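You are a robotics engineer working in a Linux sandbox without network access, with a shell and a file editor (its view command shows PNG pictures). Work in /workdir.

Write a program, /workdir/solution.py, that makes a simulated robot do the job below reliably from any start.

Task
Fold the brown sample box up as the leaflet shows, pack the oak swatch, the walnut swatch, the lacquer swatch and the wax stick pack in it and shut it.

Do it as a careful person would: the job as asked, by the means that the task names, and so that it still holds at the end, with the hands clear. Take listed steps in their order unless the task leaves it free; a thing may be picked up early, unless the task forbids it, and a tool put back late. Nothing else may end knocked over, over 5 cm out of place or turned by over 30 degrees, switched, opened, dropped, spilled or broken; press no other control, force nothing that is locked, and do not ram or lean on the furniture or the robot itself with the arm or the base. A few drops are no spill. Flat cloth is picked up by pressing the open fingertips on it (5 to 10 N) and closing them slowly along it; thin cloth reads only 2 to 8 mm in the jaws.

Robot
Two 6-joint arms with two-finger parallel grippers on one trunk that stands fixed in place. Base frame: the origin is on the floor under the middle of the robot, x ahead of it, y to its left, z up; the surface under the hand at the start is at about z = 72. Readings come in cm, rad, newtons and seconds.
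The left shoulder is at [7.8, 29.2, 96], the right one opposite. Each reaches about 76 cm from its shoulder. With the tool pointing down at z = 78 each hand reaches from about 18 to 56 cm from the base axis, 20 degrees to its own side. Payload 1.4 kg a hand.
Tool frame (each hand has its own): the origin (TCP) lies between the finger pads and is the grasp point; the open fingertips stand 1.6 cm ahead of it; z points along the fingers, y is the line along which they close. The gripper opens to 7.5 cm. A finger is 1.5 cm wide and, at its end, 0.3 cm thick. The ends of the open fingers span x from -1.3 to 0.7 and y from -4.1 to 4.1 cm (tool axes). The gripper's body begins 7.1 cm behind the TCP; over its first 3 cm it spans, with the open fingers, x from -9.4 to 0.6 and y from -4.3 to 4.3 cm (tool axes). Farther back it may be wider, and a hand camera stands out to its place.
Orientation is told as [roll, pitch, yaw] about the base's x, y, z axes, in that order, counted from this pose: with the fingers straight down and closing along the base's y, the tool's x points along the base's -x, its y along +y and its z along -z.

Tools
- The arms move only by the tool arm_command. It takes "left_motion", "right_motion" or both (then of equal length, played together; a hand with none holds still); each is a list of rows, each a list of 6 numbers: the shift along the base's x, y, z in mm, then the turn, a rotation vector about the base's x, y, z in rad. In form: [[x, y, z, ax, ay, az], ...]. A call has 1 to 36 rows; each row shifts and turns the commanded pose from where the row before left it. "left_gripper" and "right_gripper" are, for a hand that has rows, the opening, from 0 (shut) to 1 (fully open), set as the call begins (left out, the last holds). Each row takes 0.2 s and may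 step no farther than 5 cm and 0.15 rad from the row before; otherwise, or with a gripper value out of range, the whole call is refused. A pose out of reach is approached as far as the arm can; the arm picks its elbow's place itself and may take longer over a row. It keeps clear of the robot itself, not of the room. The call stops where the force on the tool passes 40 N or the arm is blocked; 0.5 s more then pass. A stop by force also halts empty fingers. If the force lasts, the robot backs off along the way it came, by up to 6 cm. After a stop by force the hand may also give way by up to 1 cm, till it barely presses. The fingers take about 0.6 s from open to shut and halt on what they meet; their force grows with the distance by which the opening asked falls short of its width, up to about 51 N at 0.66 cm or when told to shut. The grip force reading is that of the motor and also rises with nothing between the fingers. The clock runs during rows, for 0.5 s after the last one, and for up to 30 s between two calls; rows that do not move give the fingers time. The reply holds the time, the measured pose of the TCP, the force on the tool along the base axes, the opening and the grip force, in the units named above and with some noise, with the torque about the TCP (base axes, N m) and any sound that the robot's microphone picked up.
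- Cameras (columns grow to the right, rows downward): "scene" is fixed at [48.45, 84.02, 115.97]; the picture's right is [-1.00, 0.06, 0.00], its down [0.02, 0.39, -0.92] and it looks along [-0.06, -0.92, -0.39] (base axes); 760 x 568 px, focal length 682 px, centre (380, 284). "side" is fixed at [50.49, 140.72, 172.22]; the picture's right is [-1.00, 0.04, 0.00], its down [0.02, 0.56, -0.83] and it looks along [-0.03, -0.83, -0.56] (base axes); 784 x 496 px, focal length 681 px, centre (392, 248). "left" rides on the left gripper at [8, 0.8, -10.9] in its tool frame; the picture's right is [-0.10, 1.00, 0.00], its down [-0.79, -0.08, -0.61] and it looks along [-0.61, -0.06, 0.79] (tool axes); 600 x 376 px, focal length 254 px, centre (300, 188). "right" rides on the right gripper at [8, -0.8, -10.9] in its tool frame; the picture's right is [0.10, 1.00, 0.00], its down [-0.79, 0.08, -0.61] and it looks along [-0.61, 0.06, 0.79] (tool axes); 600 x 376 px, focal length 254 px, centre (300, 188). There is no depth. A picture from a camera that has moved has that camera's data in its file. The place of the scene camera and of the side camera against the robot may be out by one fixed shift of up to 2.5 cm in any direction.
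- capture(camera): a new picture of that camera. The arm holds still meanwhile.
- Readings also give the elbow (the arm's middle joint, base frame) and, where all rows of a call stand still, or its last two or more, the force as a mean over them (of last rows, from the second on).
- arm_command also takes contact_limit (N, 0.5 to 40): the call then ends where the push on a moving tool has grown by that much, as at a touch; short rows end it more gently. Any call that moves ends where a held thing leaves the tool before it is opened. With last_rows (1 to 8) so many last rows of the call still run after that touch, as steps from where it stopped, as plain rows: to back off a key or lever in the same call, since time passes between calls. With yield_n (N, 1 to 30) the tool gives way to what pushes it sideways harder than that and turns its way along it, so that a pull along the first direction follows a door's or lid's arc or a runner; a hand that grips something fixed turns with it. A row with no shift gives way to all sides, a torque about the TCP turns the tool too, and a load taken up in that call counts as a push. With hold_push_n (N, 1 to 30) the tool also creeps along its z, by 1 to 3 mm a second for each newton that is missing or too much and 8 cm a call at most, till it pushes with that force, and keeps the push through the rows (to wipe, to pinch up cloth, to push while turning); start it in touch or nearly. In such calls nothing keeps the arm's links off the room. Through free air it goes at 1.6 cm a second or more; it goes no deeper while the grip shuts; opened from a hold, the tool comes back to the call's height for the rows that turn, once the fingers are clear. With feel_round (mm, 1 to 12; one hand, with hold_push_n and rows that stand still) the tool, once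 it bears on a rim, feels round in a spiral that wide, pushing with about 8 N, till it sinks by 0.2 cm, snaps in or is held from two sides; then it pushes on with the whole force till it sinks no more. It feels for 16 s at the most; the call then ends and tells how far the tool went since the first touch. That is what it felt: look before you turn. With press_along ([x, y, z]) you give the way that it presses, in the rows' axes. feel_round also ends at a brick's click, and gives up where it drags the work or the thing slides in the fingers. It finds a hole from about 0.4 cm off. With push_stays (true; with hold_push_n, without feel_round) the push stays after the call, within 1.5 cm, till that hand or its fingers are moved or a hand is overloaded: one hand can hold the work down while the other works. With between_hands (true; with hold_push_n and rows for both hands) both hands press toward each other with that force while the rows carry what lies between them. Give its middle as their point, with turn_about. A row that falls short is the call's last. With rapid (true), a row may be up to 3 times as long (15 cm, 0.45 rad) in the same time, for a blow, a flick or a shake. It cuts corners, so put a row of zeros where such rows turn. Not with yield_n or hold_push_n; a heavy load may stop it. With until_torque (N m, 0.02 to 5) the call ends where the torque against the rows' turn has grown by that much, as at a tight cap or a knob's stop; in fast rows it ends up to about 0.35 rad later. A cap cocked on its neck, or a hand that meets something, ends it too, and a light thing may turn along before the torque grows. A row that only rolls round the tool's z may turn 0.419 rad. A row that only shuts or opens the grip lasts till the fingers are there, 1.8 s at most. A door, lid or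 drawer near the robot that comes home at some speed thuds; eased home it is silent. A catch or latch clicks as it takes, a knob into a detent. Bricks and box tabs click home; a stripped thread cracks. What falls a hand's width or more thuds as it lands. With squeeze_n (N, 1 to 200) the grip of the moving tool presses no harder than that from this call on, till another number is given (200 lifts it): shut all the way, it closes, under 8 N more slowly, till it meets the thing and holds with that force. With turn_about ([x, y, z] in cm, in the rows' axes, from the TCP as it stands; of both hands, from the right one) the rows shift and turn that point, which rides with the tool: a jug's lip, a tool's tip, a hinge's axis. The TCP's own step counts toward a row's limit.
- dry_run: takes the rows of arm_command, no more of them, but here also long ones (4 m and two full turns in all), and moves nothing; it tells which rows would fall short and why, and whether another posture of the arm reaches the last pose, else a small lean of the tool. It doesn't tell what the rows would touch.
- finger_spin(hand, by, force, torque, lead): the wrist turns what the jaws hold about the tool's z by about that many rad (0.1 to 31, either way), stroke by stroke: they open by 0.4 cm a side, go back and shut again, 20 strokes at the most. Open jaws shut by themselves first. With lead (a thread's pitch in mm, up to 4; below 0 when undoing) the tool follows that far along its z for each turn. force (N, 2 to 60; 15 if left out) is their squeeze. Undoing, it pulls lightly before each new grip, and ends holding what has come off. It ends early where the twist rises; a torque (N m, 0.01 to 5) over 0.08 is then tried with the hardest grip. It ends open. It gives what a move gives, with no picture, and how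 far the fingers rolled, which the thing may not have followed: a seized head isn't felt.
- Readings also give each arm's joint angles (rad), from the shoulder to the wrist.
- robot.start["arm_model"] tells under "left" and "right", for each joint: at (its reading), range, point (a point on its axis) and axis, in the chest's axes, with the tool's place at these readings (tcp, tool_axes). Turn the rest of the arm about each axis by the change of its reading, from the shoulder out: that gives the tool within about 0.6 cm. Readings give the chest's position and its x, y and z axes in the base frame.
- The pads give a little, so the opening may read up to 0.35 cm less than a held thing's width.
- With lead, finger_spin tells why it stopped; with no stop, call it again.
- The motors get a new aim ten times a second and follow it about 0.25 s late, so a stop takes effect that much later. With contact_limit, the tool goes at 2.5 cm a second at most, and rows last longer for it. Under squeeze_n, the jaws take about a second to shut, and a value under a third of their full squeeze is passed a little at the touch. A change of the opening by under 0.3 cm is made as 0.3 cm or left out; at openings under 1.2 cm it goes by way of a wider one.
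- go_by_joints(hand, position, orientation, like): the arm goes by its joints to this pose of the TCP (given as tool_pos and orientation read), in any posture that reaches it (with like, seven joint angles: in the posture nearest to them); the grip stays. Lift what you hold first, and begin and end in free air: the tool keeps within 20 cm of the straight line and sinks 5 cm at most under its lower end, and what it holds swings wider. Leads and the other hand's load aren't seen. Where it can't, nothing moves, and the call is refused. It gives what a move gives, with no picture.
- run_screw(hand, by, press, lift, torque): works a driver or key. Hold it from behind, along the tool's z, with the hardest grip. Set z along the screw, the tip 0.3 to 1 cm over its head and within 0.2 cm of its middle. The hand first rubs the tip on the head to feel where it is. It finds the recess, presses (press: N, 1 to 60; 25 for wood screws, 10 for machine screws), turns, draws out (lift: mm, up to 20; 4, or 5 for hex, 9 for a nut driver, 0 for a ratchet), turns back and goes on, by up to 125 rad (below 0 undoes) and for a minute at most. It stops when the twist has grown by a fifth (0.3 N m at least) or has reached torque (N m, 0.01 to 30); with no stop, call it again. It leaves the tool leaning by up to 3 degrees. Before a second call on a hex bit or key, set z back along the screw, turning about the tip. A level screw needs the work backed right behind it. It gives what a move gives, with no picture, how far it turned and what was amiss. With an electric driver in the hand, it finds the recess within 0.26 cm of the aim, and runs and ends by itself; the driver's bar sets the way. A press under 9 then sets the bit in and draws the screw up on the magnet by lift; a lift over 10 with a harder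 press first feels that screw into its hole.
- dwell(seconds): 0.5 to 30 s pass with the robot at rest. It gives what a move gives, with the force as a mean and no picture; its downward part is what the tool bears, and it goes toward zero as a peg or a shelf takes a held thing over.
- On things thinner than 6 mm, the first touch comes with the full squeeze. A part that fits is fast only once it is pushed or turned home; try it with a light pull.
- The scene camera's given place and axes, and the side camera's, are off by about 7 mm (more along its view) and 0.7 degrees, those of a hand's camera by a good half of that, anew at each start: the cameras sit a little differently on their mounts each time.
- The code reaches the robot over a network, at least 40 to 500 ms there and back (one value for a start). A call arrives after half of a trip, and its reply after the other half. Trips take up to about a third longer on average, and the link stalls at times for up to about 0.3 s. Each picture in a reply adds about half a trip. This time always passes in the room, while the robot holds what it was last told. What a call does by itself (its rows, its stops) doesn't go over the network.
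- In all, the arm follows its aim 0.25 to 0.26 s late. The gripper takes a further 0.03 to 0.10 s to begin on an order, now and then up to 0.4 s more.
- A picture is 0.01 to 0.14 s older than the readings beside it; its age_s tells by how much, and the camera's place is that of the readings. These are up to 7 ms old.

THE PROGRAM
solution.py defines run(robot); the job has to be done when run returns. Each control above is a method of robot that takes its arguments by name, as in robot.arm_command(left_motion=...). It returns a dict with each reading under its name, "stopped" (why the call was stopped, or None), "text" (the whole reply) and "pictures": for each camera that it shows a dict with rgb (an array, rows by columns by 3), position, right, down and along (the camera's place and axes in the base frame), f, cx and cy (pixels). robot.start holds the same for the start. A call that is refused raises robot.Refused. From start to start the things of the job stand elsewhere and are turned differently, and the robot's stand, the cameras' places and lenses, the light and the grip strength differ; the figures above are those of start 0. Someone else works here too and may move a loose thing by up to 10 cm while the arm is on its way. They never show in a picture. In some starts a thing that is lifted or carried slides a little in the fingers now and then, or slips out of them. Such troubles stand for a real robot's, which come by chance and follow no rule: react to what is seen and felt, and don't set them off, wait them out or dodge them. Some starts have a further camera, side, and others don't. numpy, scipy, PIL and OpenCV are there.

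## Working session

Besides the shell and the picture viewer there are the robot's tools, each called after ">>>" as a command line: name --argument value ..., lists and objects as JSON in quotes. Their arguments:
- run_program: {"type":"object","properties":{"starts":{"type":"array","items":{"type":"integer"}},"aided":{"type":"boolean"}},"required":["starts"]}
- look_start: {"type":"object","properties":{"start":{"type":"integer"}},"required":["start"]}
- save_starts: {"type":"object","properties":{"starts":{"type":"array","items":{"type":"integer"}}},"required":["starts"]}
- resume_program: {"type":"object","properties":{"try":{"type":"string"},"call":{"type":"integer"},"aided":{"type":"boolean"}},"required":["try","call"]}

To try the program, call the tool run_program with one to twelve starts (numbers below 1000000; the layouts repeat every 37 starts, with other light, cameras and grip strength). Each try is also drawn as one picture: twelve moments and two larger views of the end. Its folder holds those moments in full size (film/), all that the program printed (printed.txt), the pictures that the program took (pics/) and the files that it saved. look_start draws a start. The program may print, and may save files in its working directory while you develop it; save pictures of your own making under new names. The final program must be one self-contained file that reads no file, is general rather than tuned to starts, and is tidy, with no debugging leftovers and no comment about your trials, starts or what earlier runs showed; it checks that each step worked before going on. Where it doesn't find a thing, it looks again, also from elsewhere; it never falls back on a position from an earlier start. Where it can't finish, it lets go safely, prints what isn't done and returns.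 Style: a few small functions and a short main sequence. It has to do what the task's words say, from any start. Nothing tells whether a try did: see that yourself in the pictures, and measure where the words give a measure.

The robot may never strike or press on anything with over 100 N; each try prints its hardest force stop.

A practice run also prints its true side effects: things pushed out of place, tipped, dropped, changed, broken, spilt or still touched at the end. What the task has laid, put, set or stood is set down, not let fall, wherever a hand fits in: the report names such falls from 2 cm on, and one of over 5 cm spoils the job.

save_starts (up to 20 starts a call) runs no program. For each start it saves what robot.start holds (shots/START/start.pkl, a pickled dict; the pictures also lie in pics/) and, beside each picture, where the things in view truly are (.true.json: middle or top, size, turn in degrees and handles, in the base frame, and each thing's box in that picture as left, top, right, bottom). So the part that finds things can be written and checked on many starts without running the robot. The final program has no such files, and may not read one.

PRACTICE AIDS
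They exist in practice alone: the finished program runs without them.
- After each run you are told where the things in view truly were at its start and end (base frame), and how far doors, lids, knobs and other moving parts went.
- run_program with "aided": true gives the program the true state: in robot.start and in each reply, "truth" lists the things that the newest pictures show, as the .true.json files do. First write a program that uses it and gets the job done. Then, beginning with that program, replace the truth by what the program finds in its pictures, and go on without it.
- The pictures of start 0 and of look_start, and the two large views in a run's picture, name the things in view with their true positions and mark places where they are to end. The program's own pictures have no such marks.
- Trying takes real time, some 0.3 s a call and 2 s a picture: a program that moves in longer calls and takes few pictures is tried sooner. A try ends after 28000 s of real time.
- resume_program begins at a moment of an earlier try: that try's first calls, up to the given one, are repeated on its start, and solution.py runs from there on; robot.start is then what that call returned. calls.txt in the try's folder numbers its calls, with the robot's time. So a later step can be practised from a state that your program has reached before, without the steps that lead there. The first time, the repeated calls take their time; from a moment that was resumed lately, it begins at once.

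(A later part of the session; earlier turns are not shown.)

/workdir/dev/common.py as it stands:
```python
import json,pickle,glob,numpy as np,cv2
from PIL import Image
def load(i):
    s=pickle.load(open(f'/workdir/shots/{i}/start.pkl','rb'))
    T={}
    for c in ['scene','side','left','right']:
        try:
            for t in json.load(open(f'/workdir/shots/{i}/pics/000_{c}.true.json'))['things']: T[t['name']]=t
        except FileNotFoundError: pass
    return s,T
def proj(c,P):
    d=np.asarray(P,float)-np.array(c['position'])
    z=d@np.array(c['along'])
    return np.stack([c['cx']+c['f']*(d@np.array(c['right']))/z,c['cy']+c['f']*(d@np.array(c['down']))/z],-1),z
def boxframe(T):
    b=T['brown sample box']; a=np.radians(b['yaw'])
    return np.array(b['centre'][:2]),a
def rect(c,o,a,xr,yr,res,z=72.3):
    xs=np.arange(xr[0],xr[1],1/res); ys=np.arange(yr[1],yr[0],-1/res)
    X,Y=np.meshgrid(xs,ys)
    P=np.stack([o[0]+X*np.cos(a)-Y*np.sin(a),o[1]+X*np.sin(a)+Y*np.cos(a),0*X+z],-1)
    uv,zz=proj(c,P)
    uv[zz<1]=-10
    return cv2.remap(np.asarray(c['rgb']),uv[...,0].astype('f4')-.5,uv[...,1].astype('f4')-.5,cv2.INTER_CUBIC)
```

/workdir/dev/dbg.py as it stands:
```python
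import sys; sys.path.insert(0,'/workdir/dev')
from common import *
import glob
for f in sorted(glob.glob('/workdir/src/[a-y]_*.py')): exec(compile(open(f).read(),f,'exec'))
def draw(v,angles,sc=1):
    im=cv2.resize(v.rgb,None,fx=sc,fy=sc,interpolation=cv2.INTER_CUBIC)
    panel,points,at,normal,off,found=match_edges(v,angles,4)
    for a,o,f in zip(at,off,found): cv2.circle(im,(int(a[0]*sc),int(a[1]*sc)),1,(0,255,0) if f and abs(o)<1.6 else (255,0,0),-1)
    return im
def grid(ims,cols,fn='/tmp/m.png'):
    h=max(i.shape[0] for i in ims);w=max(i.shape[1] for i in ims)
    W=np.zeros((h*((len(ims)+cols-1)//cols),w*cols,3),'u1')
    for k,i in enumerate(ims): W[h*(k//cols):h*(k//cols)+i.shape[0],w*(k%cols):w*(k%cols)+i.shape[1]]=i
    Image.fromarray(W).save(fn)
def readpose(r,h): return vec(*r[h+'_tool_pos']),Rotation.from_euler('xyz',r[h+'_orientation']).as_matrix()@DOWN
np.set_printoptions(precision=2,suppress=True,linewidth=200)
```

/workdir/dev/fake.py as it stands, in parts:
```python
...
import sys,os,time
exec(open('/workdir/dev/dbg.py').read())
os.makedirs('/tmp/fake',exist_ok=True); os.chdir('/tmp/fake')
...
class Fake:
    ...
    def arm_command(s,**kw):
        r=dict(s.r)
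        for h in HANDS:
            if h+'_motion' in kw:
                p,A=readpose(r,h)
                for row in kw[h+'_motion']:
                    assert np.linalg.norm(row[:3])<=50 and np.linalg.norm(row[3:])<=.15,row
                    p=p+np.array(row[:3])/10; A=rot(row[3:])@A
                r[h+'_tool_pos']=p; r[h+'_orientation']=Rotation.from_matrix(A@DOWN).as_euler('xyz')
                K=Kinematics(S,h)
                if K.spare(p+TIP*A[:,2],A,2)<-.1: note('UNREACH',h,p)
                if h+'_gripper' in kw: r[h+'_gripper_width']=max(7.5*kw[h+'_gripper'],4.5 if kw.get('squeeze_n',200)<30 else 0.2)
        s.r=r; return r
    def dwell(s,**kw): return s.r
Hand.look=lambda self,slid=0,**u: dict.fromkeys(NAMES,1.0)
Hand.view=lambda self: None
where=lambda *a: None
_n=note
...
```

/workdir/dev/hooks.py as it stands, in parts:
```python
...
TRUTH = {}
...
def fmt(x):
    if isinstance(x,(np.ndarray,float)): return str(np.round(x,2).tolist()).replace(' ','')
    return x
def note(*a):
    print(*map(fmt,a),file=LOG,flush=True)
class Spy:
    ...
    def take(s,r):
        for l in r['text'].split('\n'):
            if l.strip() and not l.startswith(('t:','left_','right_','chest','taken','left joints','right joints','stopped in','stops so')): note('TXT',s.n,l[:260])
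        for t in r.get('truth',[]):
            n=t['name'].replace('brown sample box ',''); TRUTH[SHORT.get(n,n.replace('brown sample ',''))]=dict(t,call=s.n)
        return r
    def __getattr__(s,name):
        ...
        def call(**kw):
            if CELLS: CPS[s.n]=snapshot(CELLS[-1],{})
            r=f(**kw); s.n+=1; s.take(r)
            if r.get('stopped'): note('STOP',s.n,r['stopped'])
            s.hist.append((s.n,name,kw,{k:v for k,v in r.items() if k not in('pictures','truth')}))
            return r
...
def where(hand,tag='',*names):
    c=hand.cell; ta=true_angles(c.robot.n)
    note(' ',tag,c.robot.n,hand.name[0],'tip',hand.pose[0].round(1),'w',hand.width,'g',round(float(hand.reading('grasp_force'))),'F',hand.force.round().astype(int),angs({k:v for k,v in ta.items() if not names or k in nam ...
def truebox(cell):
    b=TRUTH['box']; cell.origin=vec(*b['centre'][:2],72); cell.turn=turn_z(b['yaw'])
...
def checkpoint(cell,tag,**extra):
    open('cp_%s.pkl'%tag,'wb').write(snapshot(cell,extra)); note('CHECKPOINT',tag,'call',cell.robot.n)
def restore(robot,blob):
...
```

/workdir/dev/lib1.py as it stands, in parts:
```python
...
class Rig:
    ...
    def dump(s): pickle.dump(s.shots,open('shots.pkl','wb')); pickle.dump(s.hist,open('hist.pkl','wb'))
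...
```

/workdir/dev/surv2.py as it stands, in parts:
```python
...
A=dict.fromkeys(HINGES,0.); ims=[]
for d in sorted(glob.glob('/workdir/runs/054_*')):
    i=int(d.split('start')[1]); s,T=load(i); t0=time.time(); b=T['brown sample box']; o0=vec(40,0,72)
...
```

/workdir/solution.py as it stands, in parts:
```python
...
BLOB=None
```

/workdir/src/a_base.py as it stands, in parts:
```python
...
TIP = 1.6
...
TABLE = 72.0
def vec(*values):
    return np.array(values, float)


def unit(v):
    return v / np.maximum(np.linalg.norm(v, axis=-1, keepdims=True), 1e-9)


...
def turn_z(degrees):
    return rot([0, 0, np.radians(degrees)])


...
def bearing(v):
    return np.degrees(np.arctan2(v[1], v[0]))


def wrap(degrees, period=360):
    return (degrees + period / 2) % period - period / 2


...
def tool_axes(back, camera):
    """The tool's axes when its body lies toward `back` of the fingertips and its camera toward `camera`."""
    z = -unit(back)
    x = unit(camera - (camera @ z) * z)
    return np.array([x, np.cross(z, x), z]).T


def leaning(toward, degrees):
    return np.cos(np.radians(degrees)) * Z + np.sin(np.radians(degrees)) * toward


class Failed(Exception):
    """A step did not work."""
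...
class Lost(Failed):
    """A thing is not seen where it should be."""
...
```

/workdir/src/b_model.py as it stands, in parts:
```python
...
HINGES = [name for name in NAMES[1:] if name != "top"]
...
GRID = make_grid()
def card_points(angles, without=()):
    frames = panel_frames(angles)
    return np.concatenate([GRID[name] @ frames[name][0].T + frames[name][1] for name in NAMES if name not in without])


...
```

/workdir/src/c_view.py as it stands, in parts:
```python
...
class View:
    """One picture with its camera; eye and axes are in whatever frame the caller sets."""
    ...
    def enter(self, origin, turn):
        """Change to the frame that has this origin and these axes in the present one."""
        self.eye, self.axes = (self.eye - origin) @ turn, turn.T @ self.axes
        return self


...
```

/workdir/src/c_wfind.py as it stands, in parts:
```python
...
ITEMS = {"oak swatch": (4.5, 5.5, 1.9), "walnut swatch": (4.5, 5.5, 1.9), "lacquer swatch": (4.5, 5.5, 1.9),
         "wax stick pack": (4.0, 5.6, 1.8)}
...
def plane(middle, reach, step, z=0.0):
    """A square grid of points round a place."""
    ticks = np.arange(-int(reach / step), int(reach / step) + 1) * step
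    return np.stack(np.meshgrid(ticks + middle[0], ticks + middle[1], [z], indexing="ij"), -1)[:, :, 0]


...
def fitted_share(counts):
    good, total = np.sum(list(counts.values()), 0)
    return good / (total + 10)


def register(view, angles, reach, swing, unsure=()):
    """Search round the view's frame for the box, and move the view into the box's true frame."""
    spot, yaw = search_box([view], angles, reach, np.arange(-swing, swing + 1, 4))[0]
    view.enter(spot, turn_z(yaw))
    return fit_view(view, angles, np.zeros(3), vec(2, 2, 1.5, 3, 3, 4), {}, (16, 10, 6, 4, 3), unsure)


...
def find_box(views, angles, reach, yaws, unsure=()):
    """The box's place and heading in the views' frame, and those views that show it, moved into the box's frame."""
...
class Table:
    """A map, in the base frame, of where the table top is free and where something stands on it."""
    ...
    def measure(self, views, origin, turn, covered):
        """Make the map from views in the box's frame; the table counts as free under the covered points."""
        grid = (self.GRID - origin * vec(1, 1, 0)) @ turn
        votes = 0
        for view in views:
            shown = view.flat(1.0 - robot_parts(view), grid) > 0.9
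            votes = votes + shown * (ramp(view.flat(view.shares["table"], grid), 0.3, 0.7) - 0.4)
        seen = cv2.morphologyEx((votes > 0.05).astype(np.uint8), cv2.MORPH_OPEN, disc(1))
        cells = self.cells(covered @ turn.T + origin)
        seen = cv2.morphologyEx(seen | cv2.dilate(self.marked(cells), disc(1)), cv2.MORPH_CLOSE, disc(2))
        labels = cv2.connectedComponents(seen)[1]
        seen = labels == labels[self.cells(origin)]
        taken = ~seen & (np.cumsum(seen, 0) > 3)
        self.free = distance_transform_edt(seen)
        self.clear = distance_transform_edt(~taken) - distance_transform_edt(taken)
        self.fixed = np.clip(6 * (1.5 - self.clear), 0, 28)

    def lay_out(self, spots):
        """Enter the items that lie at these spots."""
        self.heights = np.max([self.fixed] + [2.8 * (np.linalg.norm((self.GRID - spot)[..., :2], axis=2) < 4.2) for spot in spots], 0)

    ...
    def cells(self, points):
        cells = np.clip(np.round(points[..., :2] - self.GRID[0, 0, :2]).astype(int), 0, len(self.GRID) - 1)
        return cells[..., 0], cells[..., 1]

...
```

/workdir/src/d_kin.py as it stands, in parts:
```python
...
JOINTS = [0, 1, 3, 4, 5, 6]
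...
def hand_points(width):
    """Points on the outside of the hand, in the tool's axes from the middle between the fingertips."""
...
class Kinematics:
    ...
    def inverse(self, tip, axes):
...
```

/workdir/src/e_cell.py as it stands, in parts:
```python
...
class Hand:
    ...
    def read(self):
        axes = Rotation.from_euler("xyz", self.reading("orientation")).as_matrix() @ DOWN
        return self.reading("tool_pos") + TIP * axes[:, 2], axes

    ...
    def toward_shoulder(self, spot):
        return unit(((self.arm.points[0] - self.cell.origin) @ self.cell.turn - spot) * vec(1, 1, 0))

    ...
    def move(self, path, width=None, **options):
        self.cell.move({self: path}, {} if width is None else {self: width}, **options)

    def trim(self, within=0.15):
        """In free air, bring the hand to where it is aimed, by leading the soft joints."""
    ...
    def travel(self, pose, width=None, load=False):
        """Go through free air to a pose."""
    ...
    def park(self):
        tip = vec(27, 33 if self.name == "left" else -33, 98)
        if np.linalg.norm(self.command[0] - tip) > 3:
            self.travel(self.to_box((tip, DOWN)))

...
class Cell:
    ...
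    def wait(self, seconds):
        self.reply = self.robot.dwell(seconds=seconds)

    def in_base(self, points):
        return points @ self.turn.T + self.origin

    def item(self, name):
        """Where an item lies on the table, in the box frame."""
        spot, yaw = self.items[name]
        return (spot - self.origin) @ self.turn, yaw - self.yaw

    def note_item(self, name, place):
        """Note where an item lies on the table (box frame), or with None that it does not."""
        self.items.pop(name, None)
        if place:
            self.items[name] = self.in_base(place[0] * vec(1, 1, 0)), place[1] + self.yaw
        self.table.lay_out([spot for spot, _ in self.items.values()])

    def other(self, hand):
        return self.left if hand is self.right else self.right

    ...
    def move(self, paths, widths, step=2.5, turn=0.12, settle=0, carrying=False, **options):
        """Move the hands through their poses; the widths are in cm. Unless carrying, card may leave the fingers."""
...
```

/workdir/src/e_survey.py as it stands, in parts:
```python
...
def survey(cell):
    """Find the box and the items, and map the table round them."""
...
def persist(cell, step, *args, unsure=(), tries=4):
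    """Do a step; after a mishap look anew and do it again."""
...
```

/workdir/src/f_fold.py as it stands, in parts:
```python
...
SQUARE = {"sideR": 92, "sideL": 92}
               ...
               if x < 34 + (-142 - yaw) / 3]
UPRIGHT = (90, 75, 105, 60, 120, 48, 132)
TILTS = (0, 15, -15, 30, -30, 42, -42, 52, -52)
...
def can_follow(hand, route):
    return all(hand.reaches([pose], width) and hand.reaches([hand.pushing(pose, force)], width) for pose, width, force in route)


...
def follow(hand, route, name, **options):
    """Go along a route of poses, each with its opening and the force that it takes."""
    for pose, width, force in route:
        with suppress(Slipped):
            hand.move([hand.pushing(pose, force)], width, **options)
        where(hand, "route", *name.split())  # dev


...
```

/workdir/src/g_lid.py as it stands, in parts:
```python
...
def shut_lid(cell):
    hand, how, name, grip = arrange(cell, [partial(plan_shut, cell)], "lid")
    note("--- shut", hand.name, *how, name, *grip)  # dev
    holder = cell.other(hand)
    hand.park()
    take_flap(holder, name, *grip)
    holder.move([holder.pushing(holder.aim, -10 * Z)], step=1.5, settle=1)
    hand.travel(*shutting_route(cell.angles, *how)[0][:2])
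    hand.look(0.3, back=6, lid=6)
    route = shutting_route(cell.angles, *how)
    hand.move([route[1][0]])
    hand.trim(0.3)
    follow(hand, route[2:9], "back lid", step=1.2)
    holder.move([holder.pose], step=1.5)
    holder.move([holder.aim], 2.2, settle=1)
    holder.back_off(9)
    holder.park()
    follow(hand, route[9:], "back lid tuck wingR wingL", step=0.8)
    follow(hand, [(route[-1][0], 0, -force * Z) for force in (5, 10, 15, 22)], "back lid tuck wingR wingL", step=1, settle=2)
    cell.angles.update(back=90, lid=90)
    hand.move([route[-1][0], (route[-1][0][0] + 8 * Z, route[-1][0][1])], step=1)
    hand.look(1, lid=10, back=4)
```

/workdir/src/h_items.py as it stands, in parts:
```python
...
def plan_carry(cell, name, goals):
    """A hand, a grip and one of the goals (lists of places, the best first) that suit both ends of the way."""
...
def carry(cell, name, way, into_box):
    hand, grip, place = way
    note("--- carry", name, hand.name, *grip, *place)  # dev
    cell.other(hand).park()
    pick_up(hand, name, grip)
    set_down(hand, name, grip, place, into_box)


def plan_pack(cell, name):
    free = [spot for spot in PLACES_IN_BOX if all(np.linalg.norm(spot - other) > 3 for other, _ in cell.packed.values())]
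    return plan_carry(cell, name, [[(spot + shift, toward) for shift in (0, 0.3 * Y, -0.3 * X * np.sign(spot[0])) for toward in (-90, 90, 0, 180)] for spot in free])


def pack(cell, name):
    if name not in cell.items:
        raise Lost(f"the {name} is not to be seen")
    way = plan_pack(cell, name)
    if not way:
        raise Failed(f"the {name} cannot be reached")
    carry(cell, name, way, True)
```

```bash
cd /workdir; python3 - <<'E'
s=open('src/h_items.py').read()
old=s[s.index('def pack(cell'):]
new='''def spare_spots(cell, name):
    """Places on the table (box frame), near the left hand, that are out of the way of the box and the other items."""
    table, spots = cell.table, Table.GRID[::3, ::3].reshape(-1, 3) + TABLE * Z
    taken = np.concatenate([work_area(cell)] + [[spot] for other, (spot, _) in cell.items.items() if other != name] + [[-99 * Z]])
    room = cdist(spots[:, :2], taken[:, :2]) - np.r_[np.full(len(work_area(cell)), 7), np.full(len(taken) - len(work_area(cell)), 10)]
    good = (room.min(1) > 0) & (table.free[table.cells(spots)] > 5) & (table.clear[table.cells(spots)] > 7) & (spots[:, 0] > 30)
    reach = np.linalg.norm((spots - cell.left.arm.points[0])[:, :2], axis=1)
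    order = np.argsort(np.abs(reach - 47) + 0.2 * np.linalg.norm(spots - cell.items[name][0], axis=1))
    return (spots[order[(good & (reach < 62))[order]]] - cell.origin) @ cell.turn


def dragging_route(hand, spot, goal, lean, turn):
    """The closed fingertips press on an item and draw it over the table."""
    toward = hand.toward_shoulder(spot)
    axes = tool_axes(leaning(toward, lean), turn_z(turn) @ toward)
    route = [((spot + lift * Z, axes), 0, np.zeros(3)) for lift in (8, 3.2, 1.9)]
    return route + [((at + 1.9 * Z, axes), 0, -6 * Z + 2 * unit(at - spot)) for at in np.linspace(spot, goal, 5)]


def drag(cell, name):
    """Draw an item that lies too far off toward a hand."""
    spot = cell.item(name)[0]
    others = np.array([cell.item(other)[0] for other in cell.items if other != name] + [99 * Z])
    cell.table.lay_out(cell.in_base(others))
    for lean, hand, swing, turn in product((45, 52, 58), (cell.left, cell.right), (0, -25, 25, -50, 50), (90, -90, 70, -70)):
        shift = 11 * turn_z(swing) @ hand.toward_shoulder(spot)
        way = np.linspace(spot, spot + shift, 6)[1:]
        if (cell.table.free[cell.table.cells(cell.in_base(way))].min() > 4 and cdist(way, others).min() > 7
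                and cdist(way, card_points(cell.angles)).min() > 4 and can_follow(hand, dragging_route(hand, spot, spot + shift, lean, turn))):
            break
    else:
        raise Failed(f"the {name} is out of reach")
    note("--- drag", name, hand.name, lean, swing, turn)  # dev
    cell.other(hand).park()
    hand.travel(*dragging_route(hand, spot, spot + shift, lean, turn)[0][:2])
    spot, yaw = sight_item(hand, name, 14)
    route = dragging_route(hand, spot * vec(1, 1, 0), spot * vec(1, 1, 0) + shift, lean, turn)
    hand.move([route[1][0]], step=1.5)
    hand.trim(0.3)
    follow(hand, route[2:], "-", step=0.7)
    tip, axes = hand.pose
    hand.move([(tip, axes), (tip + 6 * Z, axes)], step=1.5)
    cell.note_item(name, (tip, yaw))
    hand.move([hand.aim], 7.5, settle=2)
    with suppress(Moved):
        sight_item(hand, name, 14)


def put_aside(cell, name):
    """Move an item to where it is out of the way and easy to take."""
    way = plan_carry(cell, name, [[(spot, bearing(cell.left.toward_shoulder(spot)))] for spot in spare_spots(cell, name)[:60]])
    carry(cell, name, way, False) if way else drag(cell, name)


def pack(cell, name):
    if name not in cell.items:
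        raise Lost(f"the {name} is not to be seen")
    for _ in range(4):
        way = plan_pack(cell, name)
        if way:
            return carry(cell, name, way, True)
        put_aside(cell, name)
    raise Failed(f"the {name} cannot be brought into the box")


def work_area(cell):
    """Points (base frame) that the card covers now or will cover while it is folded."""
    walls = card_points({**cell.angles, **SQUARE})[::7]
    return np.concatenate([cell.in_base(card_points(cell.angles)[::7])] + [walls @ turn_z(yaw).T + vec(*spot, TABLE) for spot, yaw in STATIONS])


'''
s=s.replace(old,new); open('src/h_items.py','w').write(s)
s=open('src/f_fold.py').read()
s=s.replace("UPRIGHT = (","STATIONS = (((38, -14), -158), ((36, -9), -172), ((40, -11), -213), ((39, -13), -178))\nUPRIGHT = (")
open('src/f_fold.py','w').write(s)
s=open('src/g_lid.py').read()
s=s.replace('''    follow(hand, route[2:9], "back lid", step=1.2)
''','''    follow(hand, route[2:9], "back lid", step=1.2)
    cell.wait(20)
    where(hand, "held", "back", "lid")  # dev
''')
s=s.replace("    holder.park()\n    follow(hand, route[9:]","    where(hand, 'holder off', 'back', 'lid')  # dev\n    holder.park()\n    follow(hand, route[9:]")
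open('src/g_lid.py','w').write(s)
E
cat > dev/x12.py <<'E'
def job(robot):
    cell=restore(robot,BLOB); L,R=cell.left,cell.right
    views=locate_box(cell,overview(cell,(0,1)),10,20,('back',)); locate_items(cell,views)
    covered = [card_points(cell.angles)] + [plane(cell.item(name)[0], 3, 0.7).reshape(-1, 3) for name in cell.items]
    cell.table.measure(views, cell.origin, cell.turn, np.concatenate(covered)); cell.note_item(None,None)
    for name in sorted(ITEMS,key=lambda n:np.linalg.norm(cell.items[n][0]-L.arm.points[0])):
        persist(cell,pack,name,tries=2); note('PACKED',name,truth_item(cell,name))
    checkpoint(cell,'packed')
    shut_lid(cell)
E
cat >> dev/hooks.py <<'E'
def truth_item(cell,name):
    t,b=TRUTH.get(name),TRUTH.get('box')
    return '' if not t or not b else '%s %.0f'%(fmt(((vec(*t['centre'])-b['centre'])@turn_z(b['yaw'])).round(1)),wrap(t['yaw']-b['yaw'],180))
E
python3 - <<'E'
s=open('/workdir/dev/fake.py').read()
old=s[s.index('Hand.look=lambda'):s.index('where=lambda')]
new='''Hand.look=lambda self,slid=0,**u: None
Hand.view=lambda self: None
def overview(cell,rounds): return []
def locate_box(cell,views,*a):
    if not os.environ.get('CP') and not cell.items: truebox(cell)
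    return []
def locate_items(cell,views):
    if not cell.items and not cell.packed:
        for n in ITEMS: cell.items[n]=vec(*TRUTH[n]['centre'][:2],72),TRUTH[n]['yaw']
def measure(self,*a):
    st=int(sys.argv[2]); self.free,self.clear=pickle.load(open('/workdir/dev/tables.pkl','rb'))[st]; self.fixed=np.clip(6*(1.5-self.clear),0,28)
Table.measure=measure
def sight_item(hand,name,reach): return hand.cell.item(name)
def held_width(name,grip,f=held_width):
    Fake.held=f(name,grip); return Fake.held
'''
s=s.replace(old,new).replace("4.5 if kw.get('squeeze_n',200)<30 else 0.2","s.held if kw.get('squeeze_n')==11 else 4.5 if kw.get('squeeze_n',200)==21 else 0.2")
open('/workdir/dev/fake.py','w').write(s)
E
cat > dev/mktables.py <<'E'
exec(open('/workdir/dev/dbg.py').read())
A=dict.fromkeys(HINGES,0.); out={}
for i in range(37):
    s,T=load(i); o0=vec(40,0,72); b=T['brown sample box']; f=glob.glob('/workdir/runs/054_start%d/survey.pkl'%i)
    views=[View(p).enter(vec(40,0,0),np.eye(3)) for p in pickle.load(open(f[0],'rb'))['views']] if f else [View(p).enter(o0,np.eye(3)) for k,p in s['pictures'].items()]
    spot,yaw,vs=find_box(views,A,45,range(0,360,5)); origin,turn=vec(*b['centre'][:2],72),turn_z(b['yaw'])
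    cov=[card_points(A)]+[plane((vec(*T[n]['centre'])-origin)@turn,3.5,.7).reshape(-1,3) for n in ITEMS]
    tb=Table(); tb.measure(vs,origin,turn,np.concatenate(cov)); out[i]=tb.free,tb.clear
pickle.dump(out,open('/workdir/dev/tables.pkl','wb'))
ims=[]
for i,(f,c) in out.items():
    im=np.zeros((151,151,3),'u1'); im[f>0]=(170,190,210); im[c<0]=(120,40,40); im=np.ascontiguousarray(im[130:30:-1,125:10:-1]); cv2.putText(im,str(i),(3,14),0,.5,(255,255,0),2); ims.append(im)
grid(ims,13)
E
python3 dev/mktables.py; dev/go x12.py 17 cp.pkl
```

```text
--- carry walnut swatch right 90 36 1 [-3.2,3.7,0.3] -180
PACKED walnut swatch [-6.9,-27.6,0.8] -20
--- carry oak swatch left 90 36 1 [3.2,3.7,0.3] -180
PACKED oak swatch [-18.5,-31.3,0.8] 89
--- drag wax stick pack left 45 0 90
--- carry wax stick pack left 90 30 1 [-3.2,-2.3,0.3] -180
PACKED wax stick pack [-27.8,-17.5,0.8] -80
--- drag lacquer swatch left 52 0 90
--- carry lacquer swatch left 90 22 1 [3.2,-2.3,0.3] -180
  hazards left 1
PACKED lacquer swatch [-38.1,-28.6,0.8] -88
CHECKPOINT packed call 871
--- shut right 0 0 0 -90 sideR -3.5 -47 -1
END front=90 top=79 fearR=90 sideR=91 inner=179 fearL=90 sideL=89 back=32 wingR=93 tuck=104 wingL=93

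2.0s
```

View /tmp/m.png

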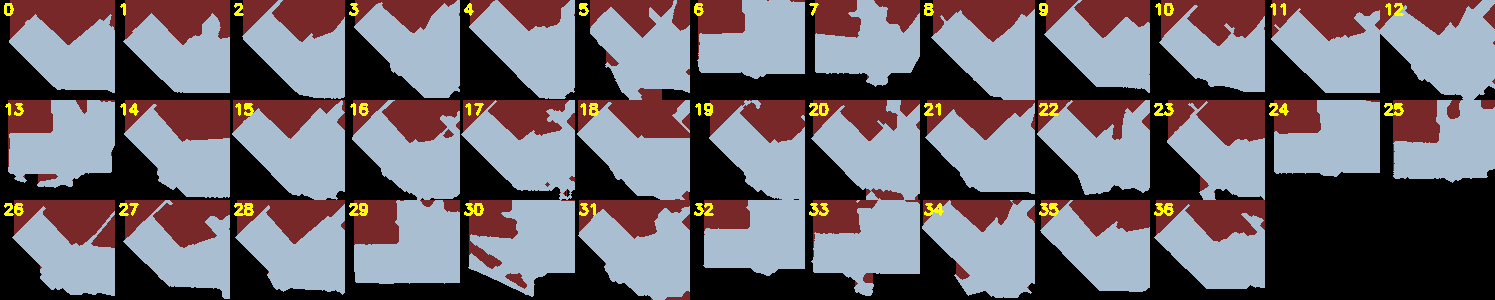

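```bash
cd /workdir; sed -i 's/np.cumsum(seen, 0) > 3/np.cumsum(seen, 0) > 12/' src/c_wfind.py; dev/mk2 dev/x12.py cp.pkl
```

```text
(no output)
```

>>> resume_program --try "053_start17" --call 794 --aided true

```text
start 17: the program ran to its end; ended at 1920 s after 131 calls; force stops 0; side effects: none; picture: runs/055_start17/film.png
truly, at the start (base frame, cm): brown sample box middle [38.3, -12.4, 72.1], turned -134.0 degrees; oak swatch middle [55.4, 20.8, 72.9], turned 96.0 degrees; brown sample box inside top [38.4, -12.6, 72.3], turned -134.0 degrees; walnut swatch middle [44.4, 15.7, 72.9], turned 167.0 degrees; lacquer swatch middle [75.2, 20.5, 72.9], turned 99.0 degrees; wax stick pack middle [66.4, 8.3, 72.9], turned 107.0 degrees; brown sample box front wall middle [31.1, -5.4, 72.1], turned to -0.0 degrees (shut 90.0, open 0.0); brown sample box wall top middle [29.2, -3.6, 72.1], turned to -0.0 degrees (shut 90.0, open 0.0); brown sample box right front ear middle [23.3, -13.2, 72.1], turned to -0.0 degrees (shut 90.0, open 0.0); brown sample box right side middle [30.6, -20.3, 72.1], turned to 0.0 degrees (shut 90.0, open 0.0); brown sample box inner wall middle [27.3, -1.7, 72.1], turned to 0.0 degrees (shut 90.0, open 0.0); brown sample box left front ear middle [38.6, 2.6, 72.1], turned to -0.0 degrees (shut 90.0, open 0.0); brown sample box left side middle [46.0, -4.5, 72.1], turned to 0.0 degrees (shut 90.0, open 0.0); brown sample box back wall middle [45.5, -19.4, 72.1], turned to -0.0 degrees (shut 90.0, open 0.0); brown sample box right back ear middle [37.8, -27.3, 72.1], turned to 0.0 degrees (shut 90.0, open 0.0); brown sample box left back ear middle [53.1, -11.5, 72.1], turned to 0.0 degrees (shut 90.0,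 open 0.0)
truly, at the end (base frame, cm): brown sample box middle [40.9, -12.5, 72.1], turned -173.0 degrees; oak swatch middle [38.3, -16.2, 73.2], turned 7.0 degrees; brown sample box inside top [40.9, -12.6, 72.3], turned -173.0 degrees; walnut swatch middle [44.7, -15.3, 73.2], turned 8.0 degrees; lacquer swatch middle [75.2, 20.5, 72.9], turned 99.0 degrees; wax stick pack middle [43.7, -10.0, 74.2], turned 8.0 degrees; brown sample box right lid wing middle [34.9, -30.4, 80.1], turned to 92.7 degrees (shut 90.0, open 0.0); brown sample box lid flap middle [43.6, -34.8, 83.5], turned to 103.5 degrees (shut 90.0, open 0.0); brown sample box lid middle [43.0, -30.1, 78.4], turned to -0.2 degrees (shut 90.0, open 0.0); brown sample box right back ear middle [35.9, -20.5, 74.4], turned to 87.9 degrees (shut 90.0, open 0.0); leaflet middle [81.5, 0.3, 85.3], turned -134.0 degrees; brown sample box left lid wing middle [51.0, -28.5, 80.1], turned to 93.4 degrees (shut 90.0, open 0.0); brown sample box front wall middle [40.0, -4.8, 74.5], turned to 89.5 degrees (shut 90.0, open 0.0); brown sample box wall top middle [40.1, -5.2, 76.9], turned to 79.4 degrees (shut 90.0, open 0.0); brown sample box back wall middle [42.1, -22.1, 73.4], turned to 31.9 degrees (shut 90.0, open 0.0); brown sample box right side middle [32.4, -13.5, 74.5], turned to 91.3 degrees (shut 90.0, open 0.0)
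truly, parts that move: brown sample box front wall turns from 90 (shut) to 0 (open) degrees: -0 at the start, -0 to 89.5 on the way, 89.5 at the end; brown sample box wall top turns from 90 (shut) to 0 (open) degrees: -0 at the start, -0 to 79.5 on the way, 79.4 at the end; brown sample box right front ear turns from 90 (shut) to 0 (open) degrees: -0 at the start, -0 to -0 on the way, -0 at the end; brown sample box right side turns from 90 (shut) to 0 (open) degrees: 0 at the start, 0 to 91.6 on the way, 91.3 at the end; brown sample box inner wall turns from 90 (shut) to 0 (open) degrees: 0 at the start, 0 to 99.5 on the way, 99.5 at the end; brown sample box left front ear turns from 90 (shut) to 0 (open) degrees: -0 at the start, -0 to -0 on the way, -0 at the end; brown sample box left side turns from 90 (shut) to 0 (open) degrees: 0 at the start, 0 to 88.9 on the way, 88.8 at the end; brown sample box back wall turns from 90 (shut) to 0 (open) degrees: -0 at the start, -0 to 71.6 on the way, 31.9 at the end
```

```bash
cd /workdir; dev/log
```

```text
located 803 4 [40.93,-13.46] -171.23 boxerr [-0.1,-1.0] -1.8 front=90 top=80 inner=179 back=32 lid=-2 tuck=104 sideR=91 fearR=90 wingR=93 sideL=89 fearL=90 wingL=93
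items oak [54.2,20.5] wal [43.4,15.1] lac [74.0,21.1] wax [65.7,8.6]
--- carry walnut swatch right 270 36 1 [-3.2,3.7,0.3] -360
  sight 806 walnut swatch [-1.3,-0.6,0.4] -2.9
  sight 811 walnut swatch [-0.1,0.3,0.4] 0.24
  picked 816 r tip [-8.7,-28.8,1.2] w 4.46 g 14 F [0,-1,1]  boxerr [-0.1,-1.0] -1.8
look 820 r 0.71 off [0.2,-1.4,-0.6] [2.6,0.5,-1.7] boxerr [-0.1,-0.6] -2.2
  set 826 r tip [-3.3,4.2,0.8] w 4.46 g 14 F [0,-1,0]  boxerr [-0.1,-0.6] -2.2
PACKED walnut swatch [-3.4,3.0,1.1] -1
--- carry oak swatch left 270 36 1 [3.2,3.7,0.3] -360
  sight 831 oak swatch [0.4,0.0,-0.1] -0.32
  sight 833 oak swatch [-0.0,-0.0,-0.2] -0.05
  picked 839 l tip [-18.8,-31.0,0.8] w 4.46 g 13 F [0,-1,1]  boxerr [-0.1,-0.6] -2.2
look 842 l 0.65 off [-0.9,-0.7,-0.0] [-1.0,-2.6,1.3] boxerr [-0.5,0.2] -1.7
  set 849 l tip [3.1,4.3,1.0] w 4.46 g 13 F [0,-1,2]  boxerr [-0.5,0.2] -1.7
PACKED oak swatch [3.0,3.4,1.1] 0
--- drag wax stick pack left 45 0 90
  sight 853 wax stick pack [0.2,0.9,-0.2] -1.13
  route 855 l tip [-28.0,-16.1,2.1] w 0.0 g 38 F [0,0,0]  boxerr [-0.5,0.2] -1.7
  route 856 l tip [-27.3,-16.7,0.7] w 0.0 g 38 F [3,-1,6]  boxerr [-0.5,0.2] -1.7
  route 857 l tip [-25.2,-17.4,0.8] w 0.0 g 39 F [-3,2,5]  boxerr [-0.5,0.2] -1.7
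  route 858 l tip [-22.6,-18.8,0.7] w 0.0 g 38 F [-4,2,5]  boxerr [-0.5,0.2] -1.7
  route 859 l tip [-20.0,-20.0,0.7] w 0.0 g 38 F [-2,2,4]  boxerr [-0.5,0.2] -1.7
  route 860 l tip [-17.4,-21.3,0.7] w 0.0 g 38 F [-2,3,5]  boxerr [-0.5,0.2] -1.7
  sight 863 wax stick pack [-0.4,0.8,-0.3] -0.82
--- carry wax stick pack left 270 30 1 [-3.2,-2.3,0.3] -360
  sight 865 wax stick pack [-0.0,-0.3,0.0] 0.34
  sight 868 wax stick pack [-0.1,-0.2,-0.2] -0.05
  picked 871 l tip [-18.3,-21.1,0.2] w 3.94 g 7 F [0,2,1]  boxerr [-0.5,0.2] -1.7
look 874 l 0.67 off [-0.9,-0.4,0.1] [-1.2,-2.0,0.9] boxerr [-0.4,0.2] -2.0
  set 888 l tip [-3.3,-1.9,1.4] w 3.94 g 8 F [1,-2,5]  boxerr [-0.4,0.2] -2.0
PACKED wax stick pack [-3.1,-2.1,2.1] 1
--- drag lacquer swatch left 45 0 -90
  sight 892 lacquer swatch [-0.6,0.9,-0.6] 1.4
  route 898 l tip [-38.7,-27.2,1.0] w 0.0 g 33 F [5,-2,3]  boxerr [-0.4,0.2] -2.0
  route 899 l tip [-38.6,-27.0,0.8] w 0.0 g 32 F [2,-1,7]  boxerr [-0.4,0.2] -2.0
STOP 900 stopped in row 6 (left hand): the arm was blocked (hand on something outside); the commanded pose is now the measured one
!!! FAILED 900 pack lacquer swatch stopped in row 6 (left hand): the arm was blocked (hand on something outside); the commanded pose is now the measured one
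located 911 5 [40.57,-12.36] -171.47 boxerr [-0.3,0.2] -1.5 front=90 top=80 inner=179 back=32 lid=-2 tuck=104 sideR=91 fearR=90 wingR=93 sideL=89 fearL=90 wingL=93
items lac [73.8,22.1]
--- drag lacquer swatch left 45 0 90
  sight 914 lacquer swatch [-1.1,2.6,-0.8] -1.83
  route 917 l tip [-39.3,-26.5,2.0] w 0.0 g 40 F [0,0,0]  boxerr [-0.3,0.2] -1.5
  route 918 l tip [-36.5,-27.5,-2.6] w 0.0 g 40 F [4,-2,3]  boxerr [-0.3,0.2] -1.5
  route 919 l tip [-34.0,-28.1,-2.6] w 0.0 g 40 F [-4,1,2]  boxerr [-0.3,0.2] -1.5
  route 920 l tip [-31.2,-28.8,-2.6] w 0.0 g 40 F [-4,0,1]  boxerr [-0.3,0.2] -1.5
  route 921 l tip [-28.4,-29.7,-2.6] w 0.0 g 40 F [-2,1,2]  boxerr [-0.3,0.2] -1.5
  route 922 l tip [-25.5,-30.3,-2.6] w 0.0 g 40 F [-3,2,0]  boxerr [-0.3,0.2] -1.5
  sight 925 lacquer swatch None None
!!! FAILED 925 pack lacquer swatch the lacquer swatch is not where it was
Traceback (most recent call last):
  File "solution.py", line 1816, in run
    try: job(robot)
  File "solution.py", line 1830, in job
    persist(cell,pack,name,tries=2); note('PACKED',name,truth_item(cell,name))
  File "solution.py", line 1041, in persist
    return step(cell, *args)
  File "solution.py", line 1733, in pack
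    put_aside(cell, name)
  File "solution.py", line 1723, in put_aside
    carry(cell, name, way, False) if way else drag(cell, name)
  File "solution.py", line 1717, in drag
    sight_item(hand, name, 14)
  File "solution.py", line 1609, in sight_item
    raise Lost(f"the {name} is not where it was")
<run_path>.Lost: the lacquer swatch is not where it was

END sideR=91 top=79 front=90 back=32 sideL=89 wingR=93 tuck=104 wingL=93 inner=179 fearR=90 fearL=90
```

```bash
cd /workdir; ls runs/055_start17/pics | tr '\n' ' ' | sed 's/[0-9]*_[a-z]*.json//g;s/[0-9]*_[a-z]*.true.json//g'; cat dev/mont.py; grep -n "" runs/055_start17/calls.txt | sed -n '96,108p' | cut -c1-200
```

```text
 1007_left.png  877_left.png  878_right.png  882_left.png  883_right.png  884_scene.png  887_right.png  892_right.png  901_right.png  912_left.png  914_left.png  923_left.png  934_left.png  945_left.png  947_left.png  950_left.png  956_left.png  974_left.png  987_left.png  988_right.png  991_left.png  992_right.png  993_scene.png  996_left.png import sys,glob
from PIL import Image
# mont.py cols scale files[:crop]...
cols=int(sys.argv[1]); sc=float(sys.argv[2]); ims=[]
for a in sys.argv[3:]:
    f,_,c=a.partition(':')
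    for ff in sorted(glob.glob(f)):
        im=Image.open(ff).convert('RGB')
        if c: im=im.crop(tuple(map(int,c.split(','))))
        ims.append(im.resize((int(im.width*sc),int(im.height*sc)),Image.LANCZOS))
w=max(i.width for i in ims);h=max(i.height for i in ims)
W=Image.new('RGB',(w*cols,h*((len(ims)+cols-1)//cols)))
for k,i in enumerate(ims): W.paste(i,(w*(k%cols),h*(k//cols)))
W.save('/tmp/m.png'); print(W.size,len(ims))
96:96 167.2 s arm_command
97:97 168.8 s arm_command
98:98 170.4 s arm_command
99:99 176.4 s arm_command
100:100 179.8 s arm_command
101:101 181.0 s arm_command
102:102 182.4 s arm_command
103:103 182.4 s capture
104:104 184.9 s arm_command
105:105 185.0 s capture
106:106 185.9 s arm_command
107:107 187.3 s arm_command
108:108 189.1 s arm_command
```

```bash
cd /workdir; P=runs/055_start17/pics; python3 dev/mont.py 3 1 $P/974_left.png $P/996_left.png $P/1007_left.png $P/993_scene.png:0,150,600,526 $P/934_left.png $P/956_left.png; grep -n -A1 "^89[6-9] \|^90[0-9] " runs/055_start17/calls.txt | head -0; tail -3 runs/055_start17/calls.txt; grep -c "" runs/055_start17/calls.txt
```

```text
(1800, 752) 6
923 1917.8 s arm_command
924 1919.5 s arm_command
925 1919.6 s capture
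925
```

View /tmp/m.png

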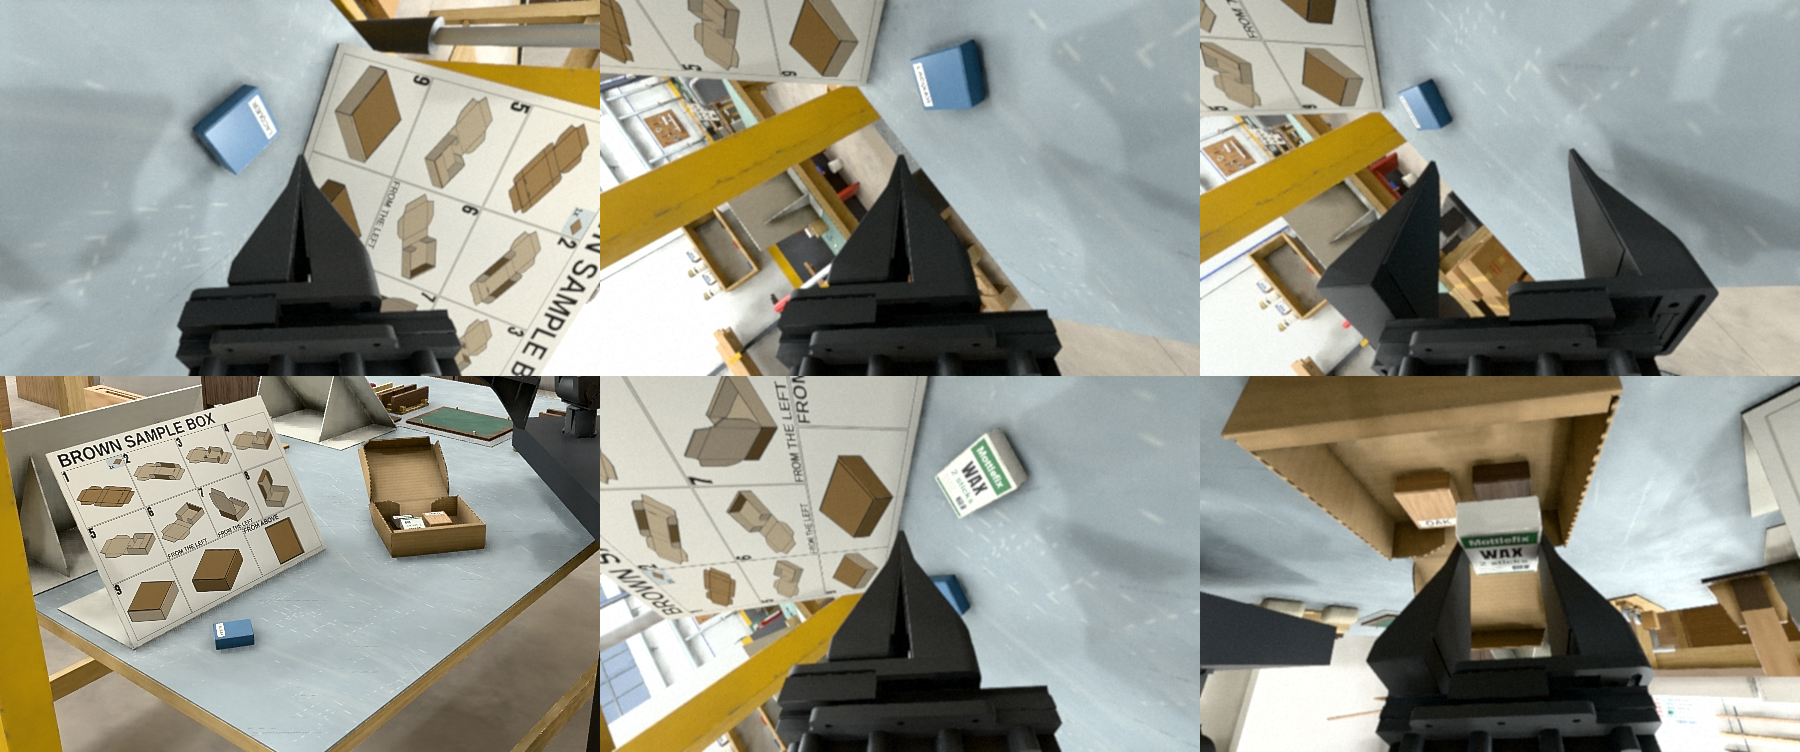

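```bash
cd /workdir; cat > /tmp/t.py <<'E'
exec(open('/workdir/dev/dbg.py').read())
H=pickle.load(open('runs/055_start17/hist.pkl','rb')); C=pickle.load(open('runs/055_start17/cps.pkl','rb')); free,clear=C['table']; tb=Table()
st=pickle.loads(C[898]); L=st['truth']['leaflet']; print(L)
for n,name,kw,r in H:
    if n in (891,893,897,898,899,900,917,918,922):
        p,A=readpose(r,'left'); pts=hand_points(0)@A.T+p+TIP*A[:,2]; loc=(pts-L['centre'])@turn_z(L['yaw'])
        k=loc[:,1].argmin() if 0 else np.abs(loc[:,1]).argmin()
        print(n,'tip',p+TIP*A[:,2],'F',r['left_contact_force'],'nearest',loc[k],pts[k],'clear',clear[tb.cells(pts[k])],pickle.loads(C[n])['hands']['left']['offset'])
A=dict.fromkeys(HINGES,0.)
for d in sorted(glob.glob('/workdir/runs/054_*')):
    i=int(d.split('start')[1]); s,T=load(i); b=T['brown sample box']; D=pickle.load(open(d+'/survey.pkl','rb')); out=[]
    for p in D['views']:
        v=View(p); w=copy(v).enter(vec(*b['centre'][:2],0),turn_z(b['yaw'])); sh=fitted_share(register(w,A,5,8))
        if sh>.4: out.append((p['tag'][0],np.round(v.eye-turn_z(b['yaw'])@w.eye-vec(*b['centre'][:2],0),1).tolist()))
    print(i,*[str(o).replace(' ','') for o in out])
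E
python3 /tmp/t.py
```

```text
{'name': 'leaflet', 'centre': [81.5, 0.3, 85.3], 'size': [42.0, 19.3, 26.5], 'yaw': -134.0, 'tilt': 0, 'foot_top_z': [72.0, 98.5], 'call': 898}
891 tip [74.98 21.16 79.95] F [-0.3, 0.0, -0.6] nearest [ -1.12 -15.84   3.8 ] [70.89 12.11 89.1 ] clear 5.656 [-0.91 -0.38  0.05]
893 tip [75.44 20.73 74.4 ] F [3.6, -0.9, -1.1] nearest [ -1.24 -15.09  -1.67] [71.51 11.68 83.63] clear 5.0 [-0.91 -0.38  0.05]
897 tip [75.44 20.81 74.23] F [-4.4, -0.2, 1.0] nearest [ -1.14 -15.37  -1.93] [71.24 11.8  83.37] clear 5.656 [-0.91 -0.38  0.05]
898 tip [75.33 20.92 72.98] F [-5.7, 1.4, 2.6] nearest [ -1.15 -15.49  -3.17] [71.16 11.89 82.13] clear 5.656 [-0.91 -0.38  0.05]
899 tip [75.34 20.7  72.78] F [-1.7, 0.3, 6.8] nearest [ -1.   -15.39  -3.35] [71.12 11.71 81.95] clear 5.656 [-0.91 -0.38  0.05]
900 tip [73.54 21.41 73.55] F [1.9, -0.8, 0.0] nearest [  0.02 -17.4   -2.81] [68.96 12.37 82.49] clear 7.07 [-0.91 -0.38  0.05]
917 tip [73.99 19.36 75.8 ] F [-0.3, -0.4, 0.3] nearest [  4.91 -17.75  -0.54] [65.32  9.1  84.76] clear 8.484 [ 1.48  0.34 -1.78]
918 tip [71.12 19.89 71.16] F [-4.6, 1.6, 3.1] nearest [  5.83 -19.15  -4.37] [63.68  9.41 80.93] clear 9.22 [ 1.48  0.34 -1.78]
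922 tip [59.86 21.04 71.16] F [3.2, -1.8, 0.4] nearest [ 12.76 -27.95  -4.3 ] [52.53 10.54 81.  ] clear 18.39 [ 1.48  0.34 -1.78]
0 ('l',[0.9,0.7,-1.9]) ('r',[0.4,0.0,0.1]) ('s',[1.7,-0.6,1.3]) ('s',[0.2,-2.3,-1.3]) ('l',[-0.5,-0.7,-0.4]) ('r',[0.4,0.1,0.3])
12 ('l',[0.7,0.2,0.5]) ('r',[-0.1,0.1,-0.3]) ('s',[0.1,-0.9,0.6]) ('s',[0.8,-1.1,-0.2]) ('l',[0.5,0.3,0.2]) ('r',[-0.1,0.4,-0.0])
15 ('l',[-0.3,-0.6,-0.2]) ('r',[1.2,0.0,0.1]) ('s',[-1.8,-0.6,0.4]) ('s',[-1.7,-0.1,-0.3]) ('l',[-0.3,-0.6,-0.0]) ('r',[0.4,0.0,0.4])
21 ('l',[1.2,0.3,-0.4]) ('r',[0.2,-0.5,-0.0]) ('s',[0.0,-2.0,1.1]) ('s',[-1.1,-1.0,0.6]) ('l',[0.5,-0.1,0.3]) ('r',[0.5,-0.5,0.2])
24 ('l',[-0.3,-1.0,-0.3]) ('r',[-0.6,-0.2,-0.2]) ('s',[0.8,1.1,1.4]) ('s',[0.2,-0.9,1.4]) ('l',[-0.4,-1.1,0.1]) ('r',[-0.5,0.5,-0.3])
28 ('l',[-0.9,-0.6,-1.1]) ('r',[0.2,-0.2,0.2]) ('s',[-2.5,-0.9,1.1]) ('s',[-1.9,-0.0,0.3]) ('l',[0.3,0.0,0.5]) ('r',[0.4,-0.2,-0.0])
3 ('l',[-1.3,-1.7,2.2]) ('r',[-0.5,-0.5,-0.2]) ('s',[0.5,-1.6,1.5]) ('s',[-0.8,-2.4,-0.2]) ('l',[-0.2,-1.0,0.1]) ('r',[-0.5,0.1,-0.4])
32 ('l',[-1.0,-1.5,-0.7]) ('r',[0.5,-0.2,0.3]) ('s',[0.5,0.4,2.1]) ('s',[-0.2,-0.8,1.7]) ('r',[0.2,0.0,0.3])
34 ('l',[0.0,-0.8,-1.1]) ('r',[-0.0,-0.2,-0.1]) ('s',[-1.1,-0.9,1.3]) ('s',[0.6,1.0,1.4]) ('l',[0.1,-0.3,-0.1]) ('r',[0.8,-0.4,0.3])
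8 ('l',[0.3,1.4,1.5]) ('r',[0.1,-0.1,0.2]) ('s',[-0.5,-3.8,1.7]) ('s',[0.0,-1.5,2.6]) ('l',[0.8,0.3,0.3]) ('r',[0.2,0.1,0.2])
```

```bash
cd /workdir; cat > /tmp/t.py <<'E'
exec(open('/workdir/dev/dbg.py').read())
H=pickle.load(open('runs/055_start17/hist.pkl','rb')); C=pickle.load(open('runs/055_start17/cps.pkl','rb'))
s,T=load(17); K=Kinematics(s,'left'); print(K.limits.T)
for n,name,kw,r in H:
    if n in (855,856,857,858,891,893,894,897,898,899,900):
        p,A=readpose(r,'left'); cmd=pickle.loads(C[n])['hands']['left']['command']
        print(n,'tip',p+TIP*A[:,2],'cmd',cmd[0],np.array(r['left_joint angles'])[JOINTS],K.inverse(*cmd),len(kw.get('left_motion',[])),np.sum(kw['left_motion'],0).round(2) if n==900 else '')
print([r['text'] for n,_,_,r in H if n==900][0][:600])
E
python3 /tmp/t.py
```

```text
[[-2.58 -1.54  0.03 -1.54  0.03 -2.06]
 [ 3.02  2.06  3.05  1.54  3.11  2.06]]
855 tip [66.56  8.49 74.15] cmd [66.54  8.3  73.93] [0.25 1.16 1.22 0.04 1.48 1.47] [0.25 1.16 1.21 0.03 1.48 1.47] 2 
856 tip [65.76  8.9  72.76] cmd [62.65  9.8  68.49] [0.25 1.17 1.22 0.06 1.49 1.47] [0.25 1.21 1.24 0.13 1.51 1.46] 10 
857 tip [63.54  9.36 72.78] cmd [58.77 10.95 67.8 ] [ 0.25  1.09  1.41 -0.06  1.49  1.47] [0.25 1.12 1.46 0.06 1.5  1.45] 6 
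858 tip [60.82 10.26 72.77] cmd [56.21 11.85 68.14] [ 0.24  1.    1.6  -0.16  1.48  1.47] [ 0.24  1.03  1.63 -0.04  1.5   1.44] 4 
891 tip [74.98 21.16 79.95] cmd [74.93 21.52 79.95] [ 0.2   1.29  0.69  0.41  1.62 -1.54] [ 0.2   1.28  0.72  0.39  1.62 -1.54] 15 
893 tip [75.44 20.73 74.4 ] cmd [75.67 20.72 75.15] [ 0.21  1.5   0.48  0.44  1.62 -1.54] [ 0.21  1.46  0.56  0.38  1.62 -1.54] 4 
894 tip [76.   20.56 75.87] cmd [75.9  20.72 75.9 ] [ 0.21  1.5   0.44  0.46  1.62 -1.54] [ 0.21  1.47  0.5   0.42  1.62 -1.55] 1 
897 tip [75.44 20.81 74.23] cmd [75.32 20.91 73.97] [ 0.21  1.45  0.61  0.33  1.62 -1.54] [ 0.2   1.45  0.63  0.32  1.62 -1.55] 1 
898 tip [75.33 20.92 72.98] cmd [75.32 20.91 72.67] [ 0.21  1.47  0.61  0.31  1.62 -1.54] [ 0.2   1.48  0.61  0.3   1.62 -1.55] 2 
899 tip [75.34 20.7  72.78] cmd [71.1  21.37 66.34] [ 0.21  1.48  0.61  0.3   1.62 -1.54] [ 0.2   1.54  0.62  0.42  1.59 -1.53] 11 
900 tip [73.54 21.41 73.55] cmd [73.54 21.41 73.55] [ 0.21  1.31  0.98  0.07  1.63 -1.55] [ 0.21  1.3   0.98  0.07  1.63 -1.55] 6 [-39.36   6.92  -6.45   0.01   0.05   0.01]
t: 1881.8
left_tool_pos: [72.41, 21.55, 74.67]
left_orientation: [0.792, 0.024, -1.721]
left_contact_force: [1.9, -0.8, 0.0]
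left_wrist_torque: [0.01, -0.07, 0.01]
left_gripper_width: 0.0
left_grasp_force: 32.4
left_joint angles: [0.206, 1.306, 0.0, 0.977, 0.068, 1.627, -1.548]
left_elbow: [32.9, 24.39, 102.91]
right_tool_pos: [27.21, -32.82, 99.54]
right_orientation: [-0.007, -0.01, -0.005]
right_contact_force: [0.6, -0.3, 0.0]
right_wrist_torque: [-0.01, 0.02, 0.01]
right_gripper_width: 5.56
right_grasp_force: 0.1
right_joint angles: [-0.106, -0.065, 0.0, 1.826, 1.368, 1.576, -0.101]
right_e
```

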